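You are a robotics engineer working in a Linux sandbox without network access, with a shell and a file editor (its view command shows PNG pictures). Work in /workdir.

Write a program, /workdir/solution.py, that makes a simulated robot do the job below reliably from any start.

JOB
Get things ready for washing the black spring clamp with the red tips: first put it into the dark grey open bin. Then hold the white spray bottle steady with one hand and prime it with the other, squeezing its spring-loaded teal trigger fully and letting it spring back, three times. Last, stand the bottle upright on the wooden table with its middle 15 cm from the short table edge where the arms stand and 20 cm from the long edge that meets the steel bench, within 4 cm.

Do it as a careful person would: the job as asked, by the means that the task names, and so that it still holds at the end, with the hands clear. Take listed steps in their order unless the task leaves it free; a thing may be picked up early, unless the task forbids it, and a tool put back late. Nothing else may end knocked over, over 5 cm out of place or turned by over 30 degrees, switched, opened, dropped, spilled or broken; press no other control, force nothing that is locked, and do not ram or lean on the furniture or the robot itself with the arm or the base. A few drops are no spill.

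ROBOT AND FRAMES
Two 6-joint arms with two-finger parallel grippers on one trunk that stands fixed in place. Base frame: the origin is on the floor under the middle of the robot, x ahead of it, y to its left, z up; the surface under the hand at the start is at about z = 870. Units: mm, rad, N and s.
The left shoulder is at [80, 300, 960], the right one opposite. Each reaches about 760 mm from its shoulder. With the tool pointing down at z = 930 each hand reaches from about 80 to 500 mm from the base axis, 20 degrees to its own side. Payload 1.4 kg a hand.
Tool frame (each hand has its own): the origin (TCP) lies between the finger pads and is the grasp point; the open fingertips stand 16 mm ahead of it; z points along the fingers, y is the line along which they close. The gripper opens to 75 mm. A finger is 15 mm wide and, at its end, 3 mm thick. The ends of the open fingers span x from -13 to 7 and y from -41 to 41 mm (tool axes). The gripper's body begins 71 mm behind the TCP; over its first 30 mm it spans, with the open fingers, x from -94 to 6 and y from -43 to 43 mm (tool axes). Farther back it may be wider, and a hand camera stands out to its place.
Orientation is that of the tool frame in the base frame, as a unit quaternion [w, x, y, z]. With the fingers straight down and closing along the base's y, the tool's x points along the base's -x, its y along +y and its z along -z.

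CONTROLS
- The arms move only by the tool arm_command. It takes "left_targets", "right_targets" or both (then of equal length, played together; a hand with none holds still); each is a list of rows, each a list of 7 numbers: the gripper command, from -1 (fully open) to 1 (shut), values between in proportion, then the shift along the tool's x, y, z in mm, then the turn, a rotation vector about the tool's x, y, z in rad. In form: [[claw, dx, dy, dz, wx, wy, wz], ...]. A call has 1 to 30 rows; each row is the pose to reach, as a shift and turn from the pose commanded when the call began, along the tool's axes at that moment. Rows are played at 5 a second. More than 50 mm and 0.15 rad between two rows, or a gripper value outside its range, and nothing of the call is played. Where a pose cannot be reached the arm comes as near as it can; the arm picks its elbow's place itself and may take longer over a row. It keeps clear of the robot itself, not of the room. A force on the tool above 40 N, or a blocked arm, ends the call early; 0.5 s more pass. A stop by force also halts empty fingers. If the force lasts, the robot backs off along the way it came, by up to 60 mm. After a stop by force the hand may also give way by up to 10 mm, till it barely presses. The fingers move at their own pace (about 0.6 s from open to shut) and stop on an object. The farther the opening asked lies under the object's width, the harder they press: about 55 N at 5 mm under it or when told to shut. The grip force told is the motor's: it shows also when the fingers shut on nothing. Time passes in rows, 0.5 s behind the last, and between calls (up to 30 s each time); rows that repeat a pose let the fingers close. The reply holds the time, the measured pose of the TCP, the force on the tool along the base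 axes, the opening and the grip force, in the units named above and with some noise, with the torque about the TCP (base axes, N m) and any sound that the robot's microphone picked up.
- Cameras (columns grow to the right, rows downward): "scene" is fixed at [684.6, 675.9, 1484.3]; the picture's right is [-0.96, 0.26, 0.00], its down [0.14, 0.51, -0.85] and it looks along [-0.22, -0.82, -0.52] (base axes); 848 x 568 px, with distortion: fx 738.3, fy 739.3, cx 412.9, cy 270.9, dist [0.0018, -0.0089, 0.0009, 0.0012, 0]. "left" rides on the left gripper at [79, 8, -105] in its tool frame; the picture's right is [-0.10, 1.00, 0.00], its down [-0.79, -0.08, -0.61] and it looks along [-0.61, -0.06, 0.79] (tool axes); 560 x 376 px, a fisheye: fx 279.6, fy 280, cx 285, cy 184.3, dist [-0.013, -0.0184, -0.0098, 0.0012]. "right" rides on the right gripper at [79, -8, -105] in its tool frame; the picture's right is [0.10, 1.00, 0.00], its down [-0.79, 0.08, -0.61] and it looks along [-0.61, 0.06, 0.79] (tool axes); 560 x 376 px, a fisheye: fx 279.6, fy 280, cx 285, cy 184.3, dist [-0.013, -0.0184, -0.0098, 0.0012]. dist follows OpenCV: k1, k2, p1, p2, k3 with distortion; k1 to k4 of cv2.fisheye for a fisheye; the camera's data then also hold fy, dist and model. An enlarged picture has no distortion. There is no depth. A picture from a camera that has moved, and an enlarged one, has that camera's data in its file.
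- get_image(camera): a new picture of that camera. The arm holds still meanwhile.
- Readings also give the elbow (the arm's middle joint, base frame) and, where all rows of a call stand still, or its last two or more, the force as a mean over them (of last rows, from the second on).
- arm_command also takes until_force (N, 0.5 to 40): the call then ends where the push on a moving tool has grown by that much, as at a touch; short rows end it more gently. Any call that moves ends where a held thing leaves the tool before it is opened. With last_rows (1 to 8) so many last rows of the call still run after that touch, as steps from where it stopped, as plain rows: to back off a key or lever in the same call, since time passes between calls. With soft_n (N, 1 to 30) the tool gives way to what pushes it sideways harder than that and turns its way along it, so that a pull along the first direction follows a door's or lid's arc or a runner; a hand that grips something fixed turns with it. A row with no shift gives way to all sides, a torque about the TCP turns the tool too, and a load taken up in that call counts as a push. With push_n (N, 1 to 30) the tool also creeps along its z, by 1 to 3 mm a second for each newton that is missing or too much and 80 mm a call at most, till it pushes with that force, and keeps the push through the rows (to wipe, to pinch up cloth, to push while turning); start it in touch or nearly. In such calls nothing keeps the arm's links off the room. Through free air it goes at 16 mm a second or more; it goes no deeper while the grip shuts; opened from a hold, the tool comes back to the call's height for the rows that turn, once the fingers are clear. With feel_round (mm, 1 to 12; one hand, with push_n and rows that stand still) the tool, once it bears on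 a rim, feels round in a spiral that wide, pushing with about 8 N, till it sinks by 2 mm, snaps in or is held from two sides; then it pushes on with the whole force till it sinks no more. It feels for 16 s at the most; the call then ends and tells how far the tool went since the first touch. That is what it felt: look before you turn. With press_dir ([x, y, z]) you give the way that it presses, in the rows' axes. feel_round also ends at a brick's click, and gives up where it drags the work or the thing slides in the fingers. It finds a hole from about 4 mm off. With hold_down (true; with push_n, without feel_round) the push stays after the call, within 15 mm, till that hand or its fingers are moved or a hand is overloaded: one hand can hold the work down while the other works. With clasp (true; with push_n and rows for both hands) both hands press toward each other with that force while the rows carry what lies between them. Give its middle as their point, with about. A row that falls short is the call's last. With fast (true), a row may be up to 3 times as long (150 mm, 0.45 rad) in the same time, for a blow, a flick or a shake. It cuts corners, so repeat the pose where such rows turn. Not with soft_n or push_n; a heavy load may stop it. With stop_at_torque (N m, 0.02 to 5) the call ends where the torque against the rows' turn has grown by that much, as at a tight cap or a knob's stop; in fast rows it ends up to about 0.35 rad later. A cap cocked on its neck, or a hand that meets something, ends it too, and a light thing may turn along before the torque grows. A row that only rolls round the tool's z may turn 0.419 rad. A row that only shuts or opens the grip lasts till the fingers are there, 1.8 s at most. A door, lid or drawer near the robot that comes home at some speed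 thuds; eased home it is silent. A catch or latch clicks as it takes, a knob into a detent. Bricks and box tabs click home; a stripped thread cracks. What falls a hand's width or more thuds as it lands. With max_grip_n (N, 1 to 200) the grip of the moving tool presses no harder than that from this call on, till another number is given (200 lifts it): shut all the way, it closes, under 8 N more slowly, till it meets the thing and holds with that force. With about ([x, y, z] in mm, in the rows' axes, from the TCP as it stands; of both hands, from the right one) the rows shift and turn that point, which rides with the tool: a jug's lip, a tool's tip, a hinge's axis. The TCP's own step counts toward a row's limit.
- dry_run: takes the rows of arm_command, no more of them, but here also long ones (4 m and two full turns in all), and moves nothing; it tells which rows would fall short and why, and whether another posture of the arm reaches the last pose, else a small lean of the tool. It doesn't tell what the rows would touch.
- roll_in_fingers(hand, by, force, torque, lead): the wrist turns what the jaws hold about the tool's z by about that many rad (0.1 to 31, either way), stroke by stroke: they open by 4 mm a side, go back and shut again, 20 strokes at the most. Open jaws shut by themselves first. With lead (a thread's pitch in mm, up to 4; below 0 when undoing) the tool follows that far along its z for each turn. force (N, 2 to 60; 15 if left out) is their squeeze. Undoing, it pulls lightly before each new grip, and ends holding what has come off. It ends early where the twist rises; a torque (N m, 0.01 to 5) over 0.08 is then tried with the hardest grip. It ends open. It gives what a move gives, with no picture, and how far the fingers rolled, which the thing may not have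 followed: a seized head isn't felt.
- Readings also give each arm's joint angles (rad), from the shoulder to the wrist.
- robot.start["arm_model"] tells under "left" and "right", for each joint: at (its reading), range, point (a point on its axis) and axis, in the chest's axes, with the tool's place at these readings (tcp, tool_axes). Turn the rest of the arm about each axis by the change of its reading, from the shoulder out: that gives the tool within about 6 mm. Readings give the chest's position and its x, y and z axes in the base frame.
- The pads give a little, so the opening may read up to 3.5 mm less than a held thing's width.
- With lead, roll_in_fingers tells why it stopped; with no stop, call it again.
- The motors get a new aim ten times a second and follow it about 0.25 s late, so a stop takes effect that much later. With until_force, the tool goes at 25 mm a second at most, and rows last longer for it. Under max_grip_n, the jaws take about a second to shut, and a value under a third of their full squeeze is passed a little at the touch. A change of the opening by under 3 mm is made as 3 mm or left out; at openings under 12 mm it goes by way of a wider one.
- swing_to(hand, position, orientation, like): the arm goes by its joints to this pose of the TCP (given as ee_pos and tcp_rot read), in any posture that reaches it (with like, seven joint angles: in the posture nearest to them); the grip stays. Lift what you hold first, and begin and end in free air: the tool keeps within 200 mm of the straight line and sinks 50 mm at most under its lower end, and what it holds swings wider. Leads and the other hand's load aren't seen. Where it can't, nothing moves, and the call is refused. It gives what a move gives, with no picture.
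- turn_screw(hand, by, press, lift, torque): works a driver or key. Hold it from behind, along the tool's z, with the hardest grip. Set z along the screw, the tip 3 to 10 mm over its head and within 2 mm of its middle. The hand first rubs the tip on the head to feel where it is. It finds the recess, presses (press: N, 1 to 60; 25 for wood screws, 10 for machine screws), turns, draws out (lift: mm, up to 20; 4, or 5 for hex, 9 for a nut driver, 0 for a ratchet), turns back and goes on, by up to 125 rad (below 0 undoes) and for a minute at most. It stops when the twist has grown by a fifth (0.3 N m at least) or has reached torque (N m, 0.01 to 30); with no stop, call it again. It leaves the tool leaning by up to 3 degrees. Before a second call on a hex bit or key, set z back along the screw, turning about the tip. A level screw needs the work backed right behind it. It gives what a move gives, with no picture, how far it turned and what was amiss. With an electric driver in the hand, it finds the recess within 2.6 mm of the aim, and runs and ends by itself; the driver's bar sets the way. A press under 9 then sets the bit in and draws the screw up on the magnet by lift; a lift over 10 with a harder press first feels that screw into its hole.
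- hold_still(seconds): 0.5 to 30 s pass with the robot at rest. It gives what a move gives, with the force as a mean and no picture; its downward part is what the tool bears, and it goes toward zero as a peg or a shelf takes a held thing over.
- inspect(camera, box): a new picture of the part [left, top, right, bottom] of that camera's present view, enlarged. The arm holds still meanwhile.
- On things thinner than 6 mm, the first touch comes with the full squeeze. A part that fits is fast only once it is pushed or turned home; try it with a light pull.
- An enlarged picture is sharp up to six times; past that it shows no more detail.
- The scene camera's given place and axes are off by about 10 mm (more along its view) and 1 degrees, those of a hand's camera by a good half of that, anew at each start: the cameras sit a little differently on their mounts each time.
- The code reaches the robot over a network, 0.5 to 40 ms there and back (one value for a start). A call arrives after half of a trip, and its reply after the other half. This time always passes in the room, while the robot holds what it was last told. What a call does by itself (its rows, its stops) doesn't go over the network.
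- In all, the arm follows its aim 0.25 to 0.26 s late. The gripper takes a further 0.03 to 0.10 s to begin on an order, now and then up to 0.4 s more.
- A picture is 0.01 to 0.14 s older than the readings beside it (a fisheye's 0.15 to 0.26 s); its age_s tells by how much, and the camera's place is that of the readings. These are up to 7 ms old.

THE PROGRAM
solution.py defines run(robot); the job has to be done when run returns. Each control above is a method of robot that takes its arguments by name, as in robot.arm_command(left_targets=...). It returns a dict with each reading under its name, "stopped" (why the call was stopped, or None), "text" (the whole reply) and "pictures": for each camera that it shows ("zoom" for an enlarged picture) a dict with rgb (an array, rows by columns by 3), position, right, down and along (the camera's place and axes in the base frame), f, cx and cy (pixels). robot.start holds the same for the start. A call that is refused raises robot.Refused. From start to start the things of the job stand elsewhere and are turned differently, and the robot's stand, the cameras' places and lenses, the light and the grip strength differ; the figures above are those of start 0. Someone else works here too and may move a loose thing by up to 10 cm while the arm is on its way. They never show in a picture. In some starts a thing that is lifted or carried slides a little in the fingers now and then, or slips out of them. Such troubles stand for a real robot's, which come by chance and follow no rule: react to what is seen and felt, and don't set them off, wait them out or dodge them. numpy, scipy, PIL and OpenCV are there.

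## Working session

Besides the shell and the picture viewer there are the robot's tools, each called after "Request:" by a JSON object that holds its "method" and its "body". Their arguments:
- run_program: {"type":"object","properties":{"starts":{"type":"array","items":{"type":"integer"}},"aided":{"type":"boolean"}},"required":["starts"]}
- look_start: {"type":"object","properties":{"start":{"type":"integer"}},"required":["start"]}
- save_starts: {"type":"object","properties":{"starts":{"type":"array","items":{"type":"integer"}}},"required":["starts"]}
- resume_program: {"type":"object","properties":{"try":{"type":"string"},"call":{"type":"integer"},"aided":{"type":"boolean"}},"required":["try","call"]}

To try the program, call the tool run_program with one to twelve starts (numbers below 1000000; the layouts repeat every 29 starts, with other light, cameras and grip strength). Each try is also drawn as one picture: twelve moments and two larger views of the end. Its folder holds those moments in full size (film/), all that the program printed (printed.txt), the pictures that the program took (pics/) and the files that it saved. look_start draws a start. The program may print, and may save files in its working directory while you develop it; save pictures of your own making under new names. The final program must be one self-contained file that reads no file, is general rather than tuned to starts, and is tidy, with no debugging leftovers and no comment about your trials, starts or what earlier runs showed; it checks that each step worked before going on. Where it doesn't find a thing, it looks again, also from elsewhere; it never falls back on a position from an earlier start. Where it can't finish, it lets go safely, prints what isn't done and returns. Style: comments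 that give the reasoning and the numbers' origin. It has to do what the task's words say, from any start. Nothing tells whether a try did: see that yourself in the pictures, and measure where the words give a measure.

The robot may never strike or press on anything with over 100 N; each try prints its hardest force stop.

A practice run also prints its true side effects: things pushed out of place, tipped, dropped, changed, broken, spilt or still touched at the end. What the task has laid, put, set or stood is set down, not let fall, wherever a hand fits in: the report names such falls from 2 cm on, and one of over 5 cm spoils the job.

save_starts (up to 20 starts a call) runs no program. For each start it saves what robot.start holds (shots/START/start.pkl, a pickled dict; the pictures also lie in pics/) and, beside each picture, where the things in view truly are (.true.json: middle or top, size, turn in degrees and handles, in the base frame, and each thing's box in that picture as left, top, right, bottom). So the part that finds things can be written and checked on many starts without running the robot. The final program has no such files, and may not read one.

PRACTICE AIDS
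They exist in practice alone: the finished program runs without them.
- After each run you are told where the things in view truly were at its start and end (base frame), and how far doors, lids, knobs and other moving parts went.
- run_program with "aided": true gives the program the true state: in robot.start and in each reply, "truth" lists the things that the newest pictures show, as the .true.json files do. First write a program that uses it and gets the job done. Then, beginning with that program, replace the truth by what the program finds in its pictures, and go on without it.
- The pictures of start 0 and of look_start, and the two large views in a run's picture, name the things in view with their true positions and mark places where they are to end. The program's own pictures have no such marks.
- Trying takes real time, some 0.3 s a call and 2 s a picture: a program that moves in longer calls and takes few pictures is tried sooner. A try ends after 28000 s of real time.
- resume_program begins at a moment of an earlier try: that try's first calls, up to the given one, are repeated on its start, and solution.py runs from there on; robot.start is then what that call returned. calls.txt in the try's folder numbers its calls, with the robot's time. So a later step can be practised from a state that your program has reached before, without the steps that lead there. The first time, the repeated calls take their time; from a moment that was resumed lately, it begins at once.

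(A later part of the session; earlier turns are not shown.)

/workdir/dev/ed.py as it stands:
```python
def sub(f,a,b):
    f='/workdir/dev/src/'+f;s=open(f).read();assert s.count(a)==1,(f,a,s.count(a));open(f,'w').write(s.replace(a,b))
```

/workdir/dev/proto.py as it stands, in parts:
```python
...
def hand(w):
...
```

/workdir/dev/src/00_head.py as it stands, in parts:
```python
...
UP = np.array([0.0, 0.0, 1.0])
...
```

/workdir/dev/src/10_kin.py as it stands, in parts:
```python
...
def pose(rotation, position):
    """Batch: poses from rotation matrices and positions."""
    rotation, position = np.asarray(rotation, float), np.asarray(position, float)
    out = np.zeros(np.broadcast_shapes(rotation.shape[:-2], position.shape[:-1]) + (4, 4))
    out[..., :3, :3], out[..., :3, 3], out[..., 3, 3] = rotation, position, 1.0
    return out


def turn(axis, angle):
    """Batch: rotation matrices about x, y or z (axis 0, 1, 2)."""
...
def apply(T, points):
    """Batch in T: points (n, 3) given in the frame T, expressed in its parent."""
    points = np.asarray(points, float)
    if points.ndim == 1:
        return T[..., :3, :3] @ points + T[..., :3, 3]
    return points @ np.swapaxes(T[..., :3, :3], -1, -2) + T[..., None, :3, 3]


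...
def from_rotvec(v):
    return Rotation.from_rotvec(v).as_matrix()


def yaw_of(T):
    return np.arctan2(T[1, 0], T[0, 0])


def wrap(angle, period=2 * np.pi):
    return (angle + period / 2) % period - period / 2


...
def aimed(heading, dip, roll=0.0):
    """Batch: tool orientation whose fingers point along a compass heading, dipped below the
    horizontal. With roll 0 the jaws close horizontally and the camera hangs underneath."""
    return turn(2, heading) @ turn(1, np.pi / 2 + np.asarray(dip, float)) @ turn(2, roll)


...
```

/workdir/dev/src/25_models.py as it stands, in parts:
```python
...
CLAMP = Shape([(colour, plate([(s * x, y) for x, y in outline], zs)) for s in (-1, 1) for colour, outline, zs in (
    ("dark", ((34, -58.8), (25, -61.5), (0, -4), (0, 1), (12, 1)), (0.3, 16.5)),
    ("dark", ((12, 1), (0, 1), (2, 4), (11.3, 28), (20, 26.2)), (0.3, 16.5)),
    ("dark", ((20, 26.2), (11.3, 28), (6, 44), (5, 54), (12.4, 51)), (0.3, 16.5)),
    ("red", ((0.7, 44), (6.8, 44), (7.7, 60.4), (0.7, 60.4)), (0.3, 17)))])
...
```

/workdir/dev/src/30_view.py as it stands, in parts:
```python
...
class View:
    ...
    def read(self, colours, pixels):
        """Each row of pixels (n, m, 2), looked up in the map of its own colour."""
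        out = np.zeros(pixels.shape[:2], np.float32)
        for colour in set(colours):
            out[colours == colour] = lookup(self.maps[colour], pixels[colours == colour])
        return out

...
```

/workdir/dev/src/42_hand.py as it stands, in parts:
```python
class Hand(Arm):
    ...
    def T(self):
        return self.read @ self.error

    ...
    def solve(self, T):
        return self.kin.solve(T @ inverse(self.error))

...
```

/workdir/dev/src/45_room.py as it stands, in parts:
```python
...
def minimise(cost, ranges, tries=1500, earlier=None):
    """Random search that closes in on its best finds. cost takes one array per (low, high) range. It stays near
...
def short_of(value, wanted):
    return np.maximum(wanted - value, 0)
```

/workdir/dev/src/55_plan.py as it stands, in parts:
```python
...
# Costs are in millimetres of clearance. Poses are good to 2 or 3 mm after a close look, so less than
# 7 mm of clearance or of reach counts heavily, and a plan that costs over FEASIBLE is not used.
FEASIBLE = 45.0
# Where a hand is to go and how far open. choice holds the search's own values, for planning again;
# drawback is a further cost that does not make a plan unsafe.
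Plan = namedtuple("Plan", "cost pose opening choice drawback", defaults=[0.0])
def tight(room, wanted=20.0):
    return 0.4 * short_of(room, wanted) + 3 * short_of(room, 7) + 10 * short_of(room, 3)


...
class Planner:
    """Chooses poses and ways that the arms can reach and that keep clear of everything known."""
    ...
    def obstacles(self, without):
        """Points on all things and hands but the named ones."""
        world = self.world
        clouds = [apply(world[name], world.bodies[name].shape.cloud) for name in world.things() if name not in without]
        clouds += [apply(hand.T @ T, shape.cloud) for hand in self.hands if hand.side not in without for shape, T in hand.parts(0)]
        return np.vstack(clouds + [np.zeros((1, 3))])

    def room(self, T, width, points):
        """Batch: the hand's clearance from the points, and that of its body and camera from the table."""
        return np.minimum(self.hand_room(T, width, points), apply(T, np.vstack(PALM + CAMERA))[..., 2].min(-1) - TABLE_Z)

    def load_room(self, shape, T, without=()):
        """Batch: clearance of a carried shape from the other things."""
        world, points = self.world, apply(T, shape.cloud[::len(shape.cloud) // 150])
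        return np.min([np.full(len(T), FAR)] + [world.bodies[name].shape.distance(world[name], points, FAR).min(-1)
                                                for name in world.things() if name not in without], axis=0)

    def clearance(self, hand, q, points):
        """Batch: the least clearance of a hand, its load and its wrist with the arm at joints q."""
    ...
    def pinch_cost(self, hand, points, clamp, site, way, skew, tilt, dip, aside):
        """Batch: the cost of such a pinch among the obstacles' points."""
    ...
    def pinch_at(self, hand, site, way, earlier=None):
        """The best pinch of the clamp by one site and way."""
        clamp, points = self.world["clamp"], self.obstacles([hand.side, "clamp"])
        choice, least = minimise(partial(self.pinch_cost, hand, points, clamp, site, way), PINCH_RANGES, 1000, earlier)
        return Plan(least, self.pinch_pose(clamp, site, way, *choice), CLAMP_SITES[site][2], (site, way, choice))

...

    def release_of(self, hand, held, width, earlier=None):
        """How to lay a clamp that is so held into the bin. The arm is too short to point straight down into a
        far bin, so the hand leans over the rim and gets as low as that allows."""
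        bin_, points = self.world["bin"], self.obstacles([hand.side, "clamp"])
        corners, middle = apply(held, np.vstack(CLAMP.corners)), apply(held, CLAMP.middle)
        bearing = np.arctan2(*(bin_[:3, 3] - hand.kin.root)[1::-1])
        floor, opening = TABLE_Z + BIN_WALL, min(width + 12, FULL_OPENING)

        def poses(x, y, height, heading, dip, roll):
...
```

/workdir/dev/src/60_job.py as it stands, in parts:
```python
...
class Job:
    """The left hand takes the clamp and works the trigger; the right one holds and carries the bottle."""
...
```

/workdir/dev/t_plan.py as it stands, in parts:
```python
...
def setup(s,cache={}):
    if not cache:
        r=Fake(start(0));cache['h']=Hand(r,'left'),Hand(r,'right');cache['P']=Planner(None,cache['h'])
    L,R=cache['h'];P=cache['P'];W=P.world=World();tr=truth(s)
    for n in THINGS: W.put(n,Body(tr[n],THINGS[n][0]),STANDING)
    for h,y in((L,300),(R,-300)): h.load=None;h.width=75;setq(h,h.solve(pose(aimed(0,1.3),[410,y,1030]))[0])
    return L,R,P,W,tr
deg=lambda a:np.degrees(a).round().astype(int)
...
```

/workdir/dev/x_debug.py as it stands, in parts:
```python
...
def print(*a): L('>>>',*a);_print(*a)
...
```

Request:
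{"method": "resume_program", "body": {"try": "028_start14", "call": 17, "aided": true}}

```text
start 14: the program ran to its end; ended at 256 s after 122 calls; force stops 0; side effects: none; picture: runs/030_start14/film.png
truly, at the start (base frame, mm): spring clamp middle [806.0, 223.0, 879.0], turned -3.0 degrees; parts bin middle [613.0, 85.0, 910.0], turned -170.0 degrees; spray bottle middle [768.0, -20.0, 1005.0], turned 0.0 degrees; spray bottle trigger middle [731.0, -20.0, 1095.0], turned to -0.0 degrees (shut 0.0, open 20.0); work table middle [2100.0, 240.0, 435.0], turned 0.0 degrees; hold-down block middle [660.0, 288.0, 900.0], turned 10.0 degrees
truly, at the end (base frame, mm): spring clamp middle [800.0, 234.0, 879.0], turned -2.0 degrees; parts bin middle [613.0, 85.0, 910.0], turned -170.0 degrees; spray bottle middle [768.0, -20.0, 1005.0], turned 0.0 degrees; spray bottle trigger middle [731.0, -20.0, 1095.0], turned to -0.0 degrees (shut 0.0, open 20.0); work table middle [2100.0, 240.0, 435.0], turned 0.0 degrees; parts tub middle [895.0, 263.0, 895.0], turned 3.0 degrees; hold-down block middle [850.0, 373.0, 900.0], turned 170.0 degrees; hold-down block middle [644.0, 296.0, 900.0], turned 12.0 degrees; serving board middle [1058.0, -2.0, 931.0], turned -1.0 degrees; serving board middle [1060.0, -1.0, 914.0], turned -1.0 degrees; serving board middle [1058.0, -2.0, 896.0], turned -1.0 degrees; serving board middle [1058.0, -2.0, 949.0], turned -1.0 degrees; serving board middle [1058.0, -1.0, 966.0], turned -1.0 degrees; serving board middle [1060.0, -2.0, 879.0], turned -1.0 degrees; serving board middle [1060.0, -3.0, 984.0], turned -1.0 degrees; hex nut middle [917.0, -100.0, 874.0], turned 0.0 degrees
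truly, parts that move: spray bottle trigger turns from 0 (shut) to 20 (open) degrees: -0 at the start, -0 to -0 on the way, -0 at the end
```

Request:
{"method": "resume_program", "body": {"try": "028_start5", "call": 17, "aided": true}}

```text
start 5: the program ran to its end; ended at 255 s after 121 calls; force stops 0; side effects: none; picture: runs/031_start5/film.png
truly, at the start (base frame, mm): spring clamp middle [697.0, 165.0, 879.0], turned 166.0 degrees; parts bin middle [609.0, -32.0, 910.0], turned 153.0 degrees; spray bottle middle [668.0, -170.0, 1005.0], turned 0.0 degrees; spray bottle trigger middle [631.0, -170.0, 1095.0], turned to -0.0 degrees (shut 0.0, open 20.0); work table middle [2000.0, 90.0, 435.0], turned 0.0 degrees; hold-down block middle [560.0, 200.0, 900.0], turned 10.0 degrees; routing jig middle [570.0, 505.0, 895.0], turned -2.0 degrees; hold-down block middle [750.0, 285.0, 900.0], turned 170.0 degrees; wood screw middle [812.0, -285.0, 873.0], turned 30.0 degrees; parts tub middle [795.0, 175.0, 895.0], turned 3.0 degrees; hex key middle [819.0, -386.0, 872.0], turned 0.0 degrees; hex nut middle [817.0, -250.0, 874.0], turned 0.0 degrees; hex nut middle [820.0, -320.0, 874.0], turned 20.0 degrees; wood screw middle [825.0, -410.0, 873.0], turned 4.0 degrees
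truly, at the end (base frame, mm): spring clamp middle [708.0, 156.0, 879.0], turned 160.0 degrees; parts bin middle [609.0, -32.0, 910.0], turned 153.0 degrees; spray bottle middle [668.0, -170.0, 1005.0], turned 0.0 degrees; spray bottle trigger middle [631.0, -170.0, 1095.0], turned to -0.0 degrees (shut 0.0, open 20.0); work table middle [2000.0, 90.0, 435.0], turned 0.0 degrees; parts tub middle [796.0, 175.0, 895.0], turned 2.0 degrees; hold-down block middle [560.0, 200.0, 900.0], turned 10.0 degrees; hold-down block middle [750.0, 285.0, 900.0], turned 170.0 degrees; routing jig middle [570.0, 505.0, 895.0], turned -2.0 degrees; serving board middle [958.0, -152.0, 949.0], turned -1.0 degrees; serving board middle [958.0, -152.0, 931.0], turned -1.0 degrees; serving board middle [958.0, -151.0, 966.0], turned -1.0 degrees; serving board middle [960.0, -151.0, 914.0], turned -1.0 degrees; serving board middle [958.0, -152.0, 896.0], turned -1.0 degrees; serving board middle [960.0, -153.0, 984.0], turned -1.0 degrees; serving board middle [960.0, -152.0, 879.0], turned -1.0 degrees
truly, parts that move: spray bottle trigger turns from 0 (shut) to 20 (open) degrees: -0 at the start, -0 to -0 on the way, -0 at the end
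```

```bash
cd /workdir; grep -E "RES|STOP|Error|Failed" runs/030_start14/log.txt runs/031_start5/log.txt -h
```

```text
RES 42 2.5 finger [-14.   2.   2.] z0 -1 point [-5.  1.] turn 2
RES 42 2.5 finger [ 7. -2.  3.] z0 -1 point [4. 1.] turn -2
RES 42 5 finger [-14.  -0.  -1.] z0 2 point [-11.   2.] turn 3
RES 42 5 finger [ 8. -2.  2.] z0 -0 point [7. 1.] turn -2
RES 52 2.5 finger [-15.  -1.  -2.] z0 2 point [-8.  1.] turn 3
RES 52 2.5 finger [10.  1. -0.] z0 2 point [5. 1.] turn -2
RES 52 5 finger [-10.   0.   2.] z0 -0 point [-9.  1.] turn 3
RES 52 5 finger [11.  2.  1.] z0 -0 point [11.  1.] turn -4
RES 52 1.2 finger [-14.   5.  -1.] z0 2 point [-2.  1.] turn 1
RES 52 1.2 finger [9. 0. 1.] z0 1 point [ 3. -0.] turn -1
RES 30 2.5 finger [-12.   2.   1.] z0 -0 point [-5.  1.] turn 1
RES 30 2.5 finger [ 9. -0.  2.] z0 -0 point [ 3. -0.] turn -1
RES 42 2.5 finger [-14.   3.   2.] z0 -0 point [-10.   2.] turn -5
RES 42 2.5 finger [10. -4.  6.] z0 -0 point [10. -2.] turn 4
RES 42 5 finger [-14.   4.  -0.] z0 0 point [-9.  2.] turn -3
RES 42 5 finger [ 8. -2.  1.] z0 -0 point [ 9. -3.] turn 0
RES 52 2.5 finger [-12.   6.   0.] z0 0 point [-9.  3.] turn -5
RES 52 2.5 finger [11. -4.  3.] z0 -0 point [ 9. -3.] turn 4
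RES 52 5 finger [-11.   2.   0.] z0 0 point [-8.  1.] turn -3
RES 52 5 finger [10. -4. -0.] z0 2 point [11. -4.] turn 2
RES 52 1.2 finger [-12.   6.   0.] z0 0 point [-7.  2.] turn -4
RES 52 1.2 finger [ 8. -5.  1.] z0 0 point [ 9. -4.] turn 5
RES 30 2.5 finger [-13.   4.  -0.] z0 0 point [-8.  3.] turn -3
RES 30 2.5 finger [ 9. -4.  2.] z0 0 point [10. -4.] turn 2
```

```bash
cd /workdir
python3 - <<'E'
exec(open('dev/ed.py').read())
sub('55_plan.py','''    def release_of(self''','''    def dragged(self, along, dx, dy):
        """Batch: the clamp's pose when a point on its axis has been drawn so far over the table. It swings in
        behind that point like a cart, the more slowly the nearer to its middle it is drawn."""
        clamp = self.world["clamp"]
        askew = wrap(yaw_of(clamp) + np.pi / 2 - np.arctan2(dy, dx))
        left = 2 * np.arctan(np.tan(askew / 2) * np.exp(-np.hypot(dx, dy) * along / (along ** 2 + CLAMP.radius ** 2)))
        R = turn(2, yaw_of(clamp) + left - askew)
        return pose(R, clamp[:3, 3] + along[:, None] * (clamp[:3, 1] - R[..., 1]) + np.stack([dx, dy, 0 * dx], -1))

    def drag_goal(self, hand):
        """Where to press on a clamp that cannot be pinched as it lies, and the place to draw that point to."""
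        points = self.obstacles([hand.side, "clamp"])

        def cost(site, way, along, dx, dy, skew, dip):
            stages = [self.dragged(along, share * dx, share * dy) for share in (0.3, 0.65, 1)]
            total = self.pinch_cost(hand, points, stages[-1], site, way, skew, 0 * dip, dip, 0 * dip) + 0.08 * np.hypot(dx, dy)
            ok = total < 3 * FEASIBLE
            total[~ok] += 100
            if ok.any():  # to brush a neighbour does no harm, to shove it does
                total[ok] += 1.5 * short_of(np.min([self.load_room(CLAMP, T[ok], ["clamp"]) for T in stages], axis=0), 4)
            return total

        ranges = (0, 42), (-140, 80), (-100, 100), (-0.35, 0.35), (0.62, 1.0)
        (along, dx, dy, *_), _ = min((minimise(partial(cost, *grasp), ranges, 8000) for grasp in ((3, -1), (1, -1), (1, 1))),
                                     key=lambda found: found[1])
        return along, apply(self.world["clamp"], np.array([0, along, 0])) + [dx, dy, 0]

    def drag(self, along, goal, hand, earlier=None):
        """How to press shut fingertips on that point and draw it as far toward its goal as the hand has room."""
        clamp, points = self.world["clamp"], self.obstacles([hand.side, "clamp"])
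        start = apply(clamp, np.array([0, along, 0]))
        bearing, way = np.arctan2(*(start - hand.kin.root)[1::-1]), goal - start
        way *= min(1, 120 / np.linalg.norm(way))
        # They slip by up to a quarter of the way, so they begin behind the axis. 19 mm up, their corners touch.
        start = start - 5 * way / np.linalg.norm(way) + 19 * UP

        def poses(stage, share, heading, dip, roll, *turning):
            R = aimed(bearing + heading, dip, roll) @ from_rotvec(stage * np.stack(turning, -1))
            return pose(R, start + stage * np.multiply.outer(share, way) - R @ [3, 0, 16])

        def cost(share, *angles):
            stages = [poses(stage, share, *angles) for stage in (0, 0.25, 0.5, 0.75, 1)]
            total = tight(np.min([hand.solve(T)[1] for T in stages], axis=0), 12) + 15 * (1 - share) + np.sum(np.square(angles[3:]), 0)
            ok = total < 2 * FEASIBLE
            total[~ok] += 300
            if ok.any():
                # Pressing bends the wrist, which takes up some of the clearance.
                total[ok] += tight(np.min([self.room(T[ok], 0, points) for T in stages], axis=0) - 3)
            return total

        ranges = (0.25, 1), (-0.6, 0.6), (0.3, 1.2), (-1.8, 1.8), (-0.4, 0.4), (-0.4, 0.4), (-0.8, 0.8)
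        choice, least = minimise(cost, ranges, 5000, earlier and earlier.choice[0])
        return Plan(least, poses(0, *choice), 0.0, (choice, poses(1, *choice)))

    def release_of(self''')
sub('55_plan.py','''FEASIBLE = 45.0
''','''FEASIBLE, EASY = 45.0, 28.0
''')
sub('55_plan.py','''and a plan that costs over FEASIBLE is not used.''','''and a plan that costs over FEASIBLE is not used. One that
# costs over EASY is not used where a better one can be brought about.''')
E
cat > dev/t_drag.py <<'E'
exec(open('/workdir/dev/t_plan.py').read().split("if __name__")[0])
fm=lambda T:(*T[:2,3].round().astype(int).tolist(),int(np.degrees(yaw_of(T))))
def sim(L,P,W):
    for i in range(5):
        t=time.time();p=min((P.pinch_at(L,s,w) for s in range(4) for w in(-1,1)),key=lambda p:p.cost)
        print('  ',fm(W['clamp']),'pinch %.0f'%p.cost,p.choice[:2],deg(p.choice[2][:3]),'%.0fs'%(time.time()-t),flush=True)
        if p.cost<EASY: return
        t=time.time();along,goal=P.drag_goal(L);d=P.drag(along,goal,L);way=(apply(d.choice[1],np.array([3,0,16.]))-apply(d.pose,np.array([3,0,16.])))
        print('     drag along %.0f goal'%along,goal[:2].round(),'cost %.0f share %.2f'%(d.cost,d.choice[0][0]),deg(d.choice[0][1:]),way[:2].round(),'%.0fs'%(time.time()-t))
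        if d.cost>FEASIBLE: return
        W.bodies['clamp'].T=P.dragged(np.array([along]),.85*way[:1],.85*way[1:2])[0]
if __name__=='__main__':
  for s in map(int,sys.argv[1:]):
    L,R,P,W,tr=setup(s);print(s);sim(L,P,W)
E
export OMP_NUM_THREADS=1; (python3 dev/t_drag.py 14 > /tmp/a.txt 2>&1 & python3 dev/t_drag.py 5 24 > /tmp/b.txt 2>&1; wait); cat /tmp/a.txt /tmp/b.txt
```

```text
14
   (806, 223, -3) pinch 839 (0, -1) [46  8 29] 0s
     drag along 42 goal [671. 365.] cost 32 share 0.28 [ 5 22 91  5 11 -9] [-27.  20.] 2s
   (789, 240, 5) pinch 426 (3, -1) [46  8 29] 0s
     drag along 42 goal [682. 370.] cost 129 share 1.00 [  4  29 -37  18  22  -7] [-91.  78.] 2s
5
   (697, 165, 166) pinch 42 (1, 1) [46  8 38] 3s
     drag along 42 goal [647. 194.] cost 1 share 1.00 [-33  48  60  10   6  -9] [-40.  69.] 5s
   (677, 218, 145) pinch 8 (1, -1) [-22  -1  42] 1s
24
   (692, 261, 170) pinch 39 (1, 1) [46  8 39] 3s
     drag along 42 goal [631. 315.] cost 4 share 0.80 [-20  50 -84 -23 -21  -8] [-43.  76.] 8s
   (670, 320, 148) pinch 19 (2, -1) [-35  -3  53] 3s
```

```bash
cd /workdir && wc -l dev/src/* && cat dev/build.sh
```

```text
   16 dev/src/00_head.py
  151 dev/src/10_kin.py
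  103 dev/src/20_shapes.py
   30 dev/src/25_models.py
   42 dev/src/27_hand.py
  112 dev/src/30_view.py
  246 dev/src/35_world.py
   40 dev/src/36_table.py
   27 dev/src/37_mount.py
  115 dev/src/40_arm.py
   79 dev/src/42_hand.py
   72 dev/src/45_room.py
   97 dev/src/50_sight.py
  325 dev/src/55_plan.py
  303 dev/src/60_job.py
   37 dev/src/exp_motion.py
 1795 total
#!/bin/bash
# build.sh [extra files...]: solution.py = sources + extras + debug wrapper; "final" = sources only
cd /workdir
if [ "$1" = final ]; then cat dev/src/[0-9]*.py > solution.py; else cat dev/src/[0-9]*.py "$@" dev/x_debug.py > solution.py; fi
python3 -c "import ast;ast.parse(open('solution.py').read());exec(open('solution.py').read().replace(\"open('log.txt'\",\"open('/tmp/log.txt'\").replace(\"open('joints.txt'\",\"open('/tmp/joints.txt'\"))" && echo built
```

```bash
cd /workdir && cat dev/src/55_plan.py
```

```text
# ---------------------------------------------------------------- planning
# Costs are in millimetres of clearance. Poses are good to 2 or 3 mm after a close look, so less than
# 7 mm of clearance or of reach counts heavily, and a plan that costs over FEASIBLE is not used. One that
# costs over EASY is not used where a better one can be brought about.
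FEASIBLE, EASY = 45.0, 28.0
# Where a hand is to go and how far open. choice holds the search's own values, for planning again;
# drawback is a further cost that does not make a plan unsafe.
Plan = namedtuple("Plan", "cost pose opening choice drawback", defaults=[0.0])


def tight(room, wanted=20.0):
    return 0.4 * short_of(room, wanted) + 3 * short_of(room, 7) + 10 * short_of(room, 3)


# Where the clamp can be pinched as it lies: place along it, its width there, the opening to come with, and
# a cost that grows with the distance from its weight, which is at the waist.
CLAMP_SITES = (-12, 54, 75, 3), (1, 49, 75, 0), (14, 45, 73, 1), (26, 41, 69, 3)
PINCH_RANGES = (-0.8, 0.8), (-0.14, 0.14), (0.5, 1.7), (-6, 6)  # skew, tilt, dip (rad) and offset aside
TIP_HEIGHT = 2.5  # of the lower fingertip over the table; the clamp is 16.5 high
HEAD_GRIP_HEIGHT = 254.0  # the middle of the bottle's head
STAND_OFF = 60.0  # the fingers are clear of the bottle from this far back


class Planner:
    """Chooses poses and ways that the arms can reach and that keep clear of everything known."""

    def __init__(self, world, hands):
        self.world, self.hands, self.hand_room = world, hands, HandRoom()
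        self.tried = []  # the pinches used so far, as (site, way): if another is needed, it is to be a new one

    def obstacles(self, without):
        """Points on all things and hands but the named ones."""
        world = self.world
        clouds = [apply(world[name], world.bodies[name].shape.cloud) for name in world.things() if name not in without]
        clouds += [apply(hand.T @ T, shape.cloud) for hand in self.hands if hand.side not in without for shape, T in hand.parts(0)]
        return np.vstack(clouds + [np.zeros((1, 3))])

    def room(self, T, width, points):
        """Batch: the hand's clearance from the points, and that of its body and camera from the table."""
        return np.minimum(self.hand_room(T, width, points), apply(T, np.vstack(PALM + CAMERA))[..., 2].min(-1) - TABLE_Z)

    def load_room(self, shape, T, without=()):
        """Batch: clearance of a carried shape from the other things."""
        world, points = self.world, apply(T, shape.cloud[::len(shape.cloud) // 150])
        return np.min([np.full(len(T), FAR)] + [world.bodies[name].shape.distance(world[name], points, FAR).min(-1)
                                                for name in world.things() if name not in without], axis=0)

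    def clearance(self, hand, q, points):
        """Batch: the least clearance of a hand, its load and its wrist with the arm at joints q."""
        T, wrist = hand.poses(q), hand.kin.links(q)[2]
        rooms = [self.room(T, hand.width, points), T[:, 2, 3] - TABLE_Z]
        if hand.load:
            shape, held = hand.load
            rooms += [self.load_room(shape, T @ held), apply(T @ held, np.vstack(shape.corners))[..., 2].min(-1) - TABLE_Z]
        # The wrist and the pitch joint's housing, as balls.
        for centre in (wrist[:, :3, 3], apply(wrist, -WRIST_LINK * UP)):
            rooms.append(np.linalg.norm(centre[:, None] - points[::5], axis=2).min(1) - 45)
        return np.min(rooms, axis=0)

    def clear_of_all(self, hand, T, wanted):
        """T, raised till the hand has the wanted clearance."""
        q = hand.raised(hand.joints(T), np.arange(0, 300, 10))
        return hand.poses(q[np.argmax(np.minimum(self.clearance(hand, q, self.obstacles([hand.side])), wanted))])

    def route(self, hand, q):
        """A joint path to q through free air: straight if there is room, else over as high an arch as it takes."""
        points, best = self.obstacles([hand.side]), (np.inf, None)
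        for up, down in ((0, 0), (0, 50), (50, 0), (60, 60), (120, 120), (200, 200), (300, 300)):
            vias = hand.q, hand.raised(hand.q, up), hand.raised(q, down), q
            path = np.vstack([np.linspace(a, b, 25) for a, b in zip(vias, vias[1:])])
            room = self.clearance(hand, path, points)
            # On the way, 25 mm covers the arm's lag and its unknown error. Near the ends it has what it has.
            along = np.r_[0, np.cumsum(np.linalg.norm(np.diff(hand.poses(path)[:, :3, 3], axis=0), axis=1))]
            wanted = np.minimum(25, np.minimum(room[0] + 0.15 * along, room[-1] + 0.15 * (along[-1] - along)) - 3)
            lack = np.max(wanted - room)
            if np.all(path[:, 1] > hand.kin.low[1]) and lack < best[0] - 1:
                best = lack, path
            if best[0] <= 0:
                break
        if best[0] > 10 or room[-1] < 0:
            raise Failed(f"there is no free way for the {hand.side} hand")
        return best[1]

    @staticmethod
    def pinch_pose(clamp, site, way, skew, tilt, dip, aside):
        """Batch: the hand at one of the clamp's sites, pointing toward one end of it or the other."""
        along, _, opening, _ = CLAMP_SITES[site]
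        R = turn(2, skew + way * np.pi / 2) @ turn(0, tilt) @ turn(1, np.pi / 2 + dip)
        place = np.stack([aside, along + 0 * aside, 0 * aside], -1) - R @ [-2, 0, 7]  # that point of the pads meets it
        place[..., 2] = TIP_HEIGHT - (R[..., 2, :] @ box((4, -3), (-opening / 2 - 3, opening / 2 + 3), [14.5]).T).min(-1)
        return clamp @ pose(R, place)

    def pinch_cost(self, hand, points, clamp, site, way, skew, tilt, dip, aside):
        """Batch: the cost of such a pinch among the obstacles' points."""
        _, _, opening, price = CLAMP_SITES[site]
        T = self.pinch_pose(clamp, site, way, skew, tilt, dip, aside)
        q, reach = hand.solve(T)
        # Skewed jaws turn the clamp as they close. Tilted ones leave one fingertip higher on its side.
        turned = short_of(CLAMP_TAPER, abs(skew))
        total = (price + tight(reach, 15) + 3 * abs(skew) + 15 * turned + 15 * turned ** 2 + 0.3 * abs(aside)
                 + 1.2 * short_of(3, (opening - 13) * abs(tilt)))
        ok = total < 2 * FEASIBLE
        total[~ok] += 100
        if ok.any():
            above = hand.poses(hand.raised(q[ok], 25))
            total[ok] += tight(np.minimum(self.room(T[ok], opening, points), self.room(above, opening, points)))
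            total[ok] += 2 * short_of(self.hand_room((inverse(clamp) @ T)[ok], opening, CLAMP_WEDGE.cloud), 7)
        return total

    def pinch_at(self, hand, site, way, earlier=None):
        """The best pinch of the clamp by one site and way."""
        clamp, points = self.world["clamp"], self.obstacles([hand.side, "clamp"])
        choice, least = minimise(partial(self.pinch_cost, hand, points, clamp, site, way), PINCH_RANGES, 1000, earlier)
        return Plan(least, self.pinch_pose(clamp, site, way, *choice), CLAMP_SITES[site][2], (site, way, choice))

    def pinch(self, hand, earlier=None):
        """How to take the clamp so that it can also be laid low into the bin. An earlier plan is kept if it is
        still about as good."""
        if earlier:
            again = self.pinch_at(hand, *earlier.choice)
            if again.cost < min(earlier.cost + 8, FEASIBLE):
                return again

        def with_release(plan):
            site, way, (skew, *_) = plan.choice
            along, width, *_ = CLAMP_SITES[site]
            turned = turn(2, skew - np.clip(skew, -CLAMP_TAPER, CLAMP_TAPER))
            release = self.release_of(hand, inverse(plan.pose) @ self.world["clamp"] @ pose(turned, (0, along, 0)) @ shift(y=-along), width)
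            return plan.cost + short_of(25, plan.cost) + release.cost + release.drawback + 6 * self.tried.count((site, way))

        plans = sorted((self.pinch_at(hand, site, way) for site in range(len(CLAMP_SITES)) for way in (-1, 1)),
                       key=lambda plan: plan.cost)
        return min((plan for plan in plans[:4] if plan.cost < FEASIBLE), key=with_release, default=plans[0])

    def dragged(self, along, dx, dy):
        """Batch: the clamp's pose when a point on its axis has been drawn so far over the table. It swings in
        behind that point like a cart, the more slowly the nearer to its middle it is drawn."""
        clamp = self.world["clamp"]
        askew = wrap(yaw_of(clamp) + np.pi / 2 - np.arctan2(dy, dx))
        left = 2 * np.arctan(np.tan(askew / 2) * np.exp(-np.hypot(dx, dy) * along / (along ** 2 + CLAMP.radius ** 2)))
        R = turn(2, yaw_of(clamp) + left - askew)
        return pose(R, clamp[:3, 3] + along[:, None] * (clamp[:3, 1] - R[..., 1]) + np.stack([dx, dy, 0 * dx], -1))

    def drag_goal(self, hand):
        """Where to press on a clamp that cannot be pinched as it lies, and the place to draw that point to."""
        points = self.obstacles([hand.side, "clamp"])

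        def cost(site, way, along, dx, dy, skew, dip):
            stages = [self.dragged(along, share * dx, share * dy) for share in (0.3, 0.65, 1)]
            total = self.pinch_cost(hand, points, stages[-1], site, way, skew, 0 * dip, dip, 0 * dip) + 0.08 * np.hypot(dx, dy)
            ok = total < 3 * FEASIBLE
            total[~ok] += 100
            if ok.any():  # to brush a neighbour does no harm, to shove it does
                total[ok] += 1.5 * short_of(np.min([self.load_room(CLAMP, T[ok], ["clamp"]) for T in stages], axis=0), 4)
            return total

        ranges = (0, 42), (-140, 80), (-100, 100), (-0.35, 0.35), (0.62, 1.0)
        (along, dx, dy, *_), _ = min((minimise(partial(cost, *grasp), ranges, 8000) for grasp in ((3, -1), (1, -1), (1, 1))),
                                     key=lambda found: found[1])
        return along, apply(self.world["clamp"], np.array([0, along, 0])) + [dx, dy, 0]

    def drag(self, along, goal, hand, earlier=None):
        """How to press shut fingertips on that point and draw it as far toward its goal as the hand has room."""
        clamp, points = self.world["clamp"], self.obstacles([hand.side, "clamp"])
        start = apply(clamp, np.array([0, along, 0]))
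        bearing, way = np.arctan2(*(start - hand.kin.root)[1::-1]), goal - start
        way *= min(1, 120 / np.linalg.norm(way))
        # They slip by up to a quarter of the way, so they begin behind the axis. 19 mm up, their corners touch.
        start = start - 5 * way / np.linalg.norm(way) + 19 * UP

        def poses(stage, share, heading, dip, roll, *turning):
            R = aimed(bearing + heading, dip, roll) @ from_rotvec(stage * np.stack(turning, -1))
            return pose(R, start + stage * np.multiply.outer(share, way) - R @ [3, 0, 16])

        def cost(share, *angles):
            stages = [poses(stage, share, *angles) for stage in (0, 0.25, 0.5, 0.75, 1)]
            total = tight(np.min([hand.solve(T)[1] for T in stages], axis=0), 12) + 15 * (1 - share) + np.sum(np.square(angles[3:]), 0)
            ok = total < 2 * FEASIBLE
            total[~ok] += 300
            if ok.any():
                # Pressing bends the wrist, which takes up some of the clearance.
                total[ok] += tight(np.min([self.room(T[ok], 0, points) for T in stages], axis=0) - 3)
            return total

        ranges = (0.25, 1), (-0.6, 0.6), (0.3, 1.2), (-1.8, 1.8), (-0.4, 0.4), (-0.4, 0.4), (-0.8, 0.8)
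        choice, least = minimise(cost, ranges, 5000, earlier and earlier.choice[0])
        return Plan(least, poses(0, *choice), 0.0, (choice, poses(1, *choice)))

    def release_of(self, hand, held, width, earlier=None):
        """How to lay a clamp that is so held into the bin. The arm is too short to point straight down into a
        far bin, so the hand leans over the rim and gets as low as that allows."""
        bin_, points = self.world["bin"], self.obstacles([hand.side, "clamp"])
        corners, middle = apply(held, np.vstack(CLAMP.corners)), apply(held, CLAMP.middle)
        bearing = np.arctan2(*(bin_[:3, 3] - hand.kin.root)[1::-1])
        floor, opening = TABLE_Z + BIN_WALL, min(width + 12, FULL_OPENING)

        def poses(x, y, height, heading, dip, roll):
            R = aimed(bearing + heading, dip, roll)
            place = apply(bin_, np.stack([x, y, 0 * x], -1)) - R @ middle
            place[..., 2] = floor + height - (R[..., 2, :] @ corners.T).min(-1)
            return pose(R, place)

        def drawback(T, height):
            """The job wants falls under 2 cm and allows none over 5. The lowest point counts, and the middle."""
            fall = apply(T, middle)[..., 2] - floor - CLAMP.middle[2]
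            return 0.2 * (fall + height) + 0.2 * short_of(17, fall) + 0.2 * short_of(17, height) + 0.6 * short_of(42, fall)

        def cost(x, y, height, *turns):
            T = poses(x, y, height, *turns)
            q, reach = hand.solve(T)
            stages = [T] + [hand.poses(hand.raised(q, up)) for up in (30, 60)]
            walls = np.full(len(T), FAR)
            for stage in stages:
                inside = apply(inverse(bin_) @ stage, corners)
                gaps = (np.array(BIN_HALF) - BIN_WALL - abs(inside[..., :2])).min(-1)
                walls = np.minimum(walls, (gaps + short_of(BIN_HEIGHT, inside[..., 2])).min(-1))
            total = tight(reach, 10) + tight(walls, 12) + drawback(T, height)
            ok = total < 4 * FEASIBLE
            total[~ok] += 300
            if ok.any():
                total[ok] += tight(np.min([self.room(stage[ok], opening, points) for stage in stages], axis=0), 12)
            return total

        ranges = (-25, 25), (-25, 25), (2, 60), (-1.2, 1.2), (0.2, 1.7), (-1.0, 1.0)
        choice, least = minimise(cost, ranges, 5000, earlier)
        T = poses(*choice)
        return Plan(least - drawback(T, choice[2]), T, opening, choice, drawback(T, choice[2]))

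    def release(self, hand, earlier=None):
        return self.release_of(hand, hand.load[1], hand.width, earlier and earlier.choice)

    def head_grip(self, hand, earlier=None):
        """How to take the bottle. The jaws take its head from the nozzle's side and from
        a little above. So it hangs upright by its own weight, and the trigger below stays free."""
        bottle, points = self.world["bottle"], self.obstacles([hand.side, "bottle"])
        own = apply(bottle, BOTTLE.cloud[BOTTLE.cloud[:, 2] > 100])

        def poses(skew, dip, forward):
            place = np.stack([forward, 0 * forward, HEAD_GRIP_HEIGHT + 0 * forward], -1)
            return bottle @ pose(aimed(np.pi + skew, dip), place) @ shift(5, 0, -5)

        def cost(skew, dip, forward):
            T = poses(skew, dip, forward)
            return (tight(hand.solve(T)[1], 25) + tight(self.room(T, FULL_OPENING, points), 30)
                    + tight(self.hand_room(T, FULL_OPENING, own), 9)
                    + 20 * abs(skew) + 15 * abs(dip - 0.5) + 0.4 * forward)

        choice, least = minimise(cost, ((-0.5, 0.5), (-0.3, 1.2), (0, 25)), 500, earlier and earlier.choice)
        return Plan(least, poses(*choice), FULL_OPENING, choice)

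    @staticmethod
    def squeeze_pose(dip):
        """Batch: the priming hand in the bottle's frame. It comes from the side and slightly from below, under
        the other hand, with its jaws round the back of the collar and the trigger's lower end."""
        return pose(aimed(np.pi / 2, dip), [(TRIGGER_FRONT - COLLAR_RADIUS) / 2, -6, 198])

    def squeeze(self, hand, earlier=None):
        """How to get at the trigger while the other hand holds the head."""
        bottle = self.world["bottle"]
        points = np.vstack([self.obstacles([hand.side, "bottle"]), apply(bottle, BOTTLE.cloud[BOTTLE.cloud[:, 2] > 226])])

        def cost(dip):
            T = bottle @ self.squeeze_pose(dip)
            return tight(hand.solve(T)[1]) + tight(self.room(T, FULL_OPENING, points), 12) + 5 * abs(dip + 0.2)

        choice, least = minimise(cost, [(-0.45, 0)], 30, earlier and earlier.choice)
        return Plan(least, bottle @ self.squeeze_pose(*choice), FULL_OPENING, choice)

    def spot_cost(self, holder, spots, corner):
        """Batch: cost of carrying the held bottle straight to places on the table."""
        bottle = self.world["bottle"]
        way = np.min([self.load_room(BOTTLE, pose(spots[:, :3, :3], bottle[:3, 3] + share * (spots[:, :3, 3] - bottle[:3, 3])), ["bottle"])
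                      for share in (0.25, 0.5, 0.75)], axis=0)
        foot = apply(inverse(corner) @ spots, BOTTLE.corners[0][:24])[..., :2].min((1, 2))
        return (tight(holder.solve(spots @ inverse(bottle) @ holder.T)[1], 25) + tight(self.load_room(BOTTLE, spots, ["bottle"]), 35)
                + tight(way, 25) + tight(foot - 15, 25))

    def priming_spot(self, holder, squeezer, corner, goal):
        """Where to stand the held bottle so that both hands reach it: the cost and its pose."""
        bottle, points = self.world["bottle"], self.obstacles(["left", "right", "bottle"])

        def poses(x, y, yaw):
            return corner @ pose(turn(2, yaw), np.stack([x, y, 0 * x], -1))

        def cost(x, y, yaw):
            spots = poses(x, y, yaw)
            to_goal, from_here = (np.linalg.norm(spots[:, :3, 3] - place, axis=1) for place in (goal, bottle[:3, 3]))
            # Well off its last place, since standing it there is a later step, but no farther than need be.
            total = self.spot_cost(holder, spots, corner) + short_of(to_goal, 75) + 0.01 * (to_goal + from_here) + 2 * abs(yaw - np.pi)
            for back in (0, -STAND_OFF):
                T = spots @ self.squeeze_pose(-0.25) @ shift(z=back)
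                total += tight(squeezer.solve(T)[1], 35) / 2 + tight(self.room(T, FULL_OPENING, points), 30) / 2
            return total

        choice, least = minimise(cost, ((50, 300), (50, 420), (np.pi - 0.6, np.pi + 1.2)), 600)
        return least, poses(*choice)

    def last_spot(self, holder, corner, goal):
        """The held bottle's pose at the goal, turned as suits the arm: the cost and that pose."""
        def cost(yaw):
            return self.spot_cost(holder, pose(turn(2, yaw), goal), corner) + 5 * abs(yaw - np.pi)

        choice, least = minimise(cost, [(np.pi - 1.2, np.pi + 1.2)], 50)
        return least, pose(turn(2, *choice), goal)

    def viewpoint(self, hand, place):
        """A pose in free air from which the hand's camera looks down on a place as steeply as it can."""
        points, bearing = self.obstacles([hand.side]), np.arctan2(*(place - hand.kin.root)[1::-1])

        def poses(x, y, z, heading, dip, roll):
            return pose(aimed(bearing + heading, dip, roll), place + np.stack([x, y, z], -1) @ turn(2, bearing).T)

        def cost(*values):
            T = poses(*values)
            camera = T @ hand.mount
            x, y, z = apply(inverse(camera), place).T
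            eye = camera[:, :3, 3] - place
            # The fingers hide the lower half of the picture, so the place is to show in the upper one.
            outside = short_of(0.55, abs(np.arctan2(x, z))) + short_of(0.1, abs(np.arctan2(y, z) + 0.25))
            return (tight(hand.solve(T)[1]) + 2 * tight(self.room(T, hand.width, points), 40) + 200 * outside
                    + 40 * np.linalg.norm(eye[:, :2], axis=1) / eye[:, 2] + 0.1 * abs(eye[:, 2] - 250) + 4 * abs(values[5]))

        return poses(*minimise(cost, ((-250, 120), (-120, 120), (130, 330), (-0.7, 0.7), (0.3, 1.6), (-1.6, 1.6)), 3000)[0])
```

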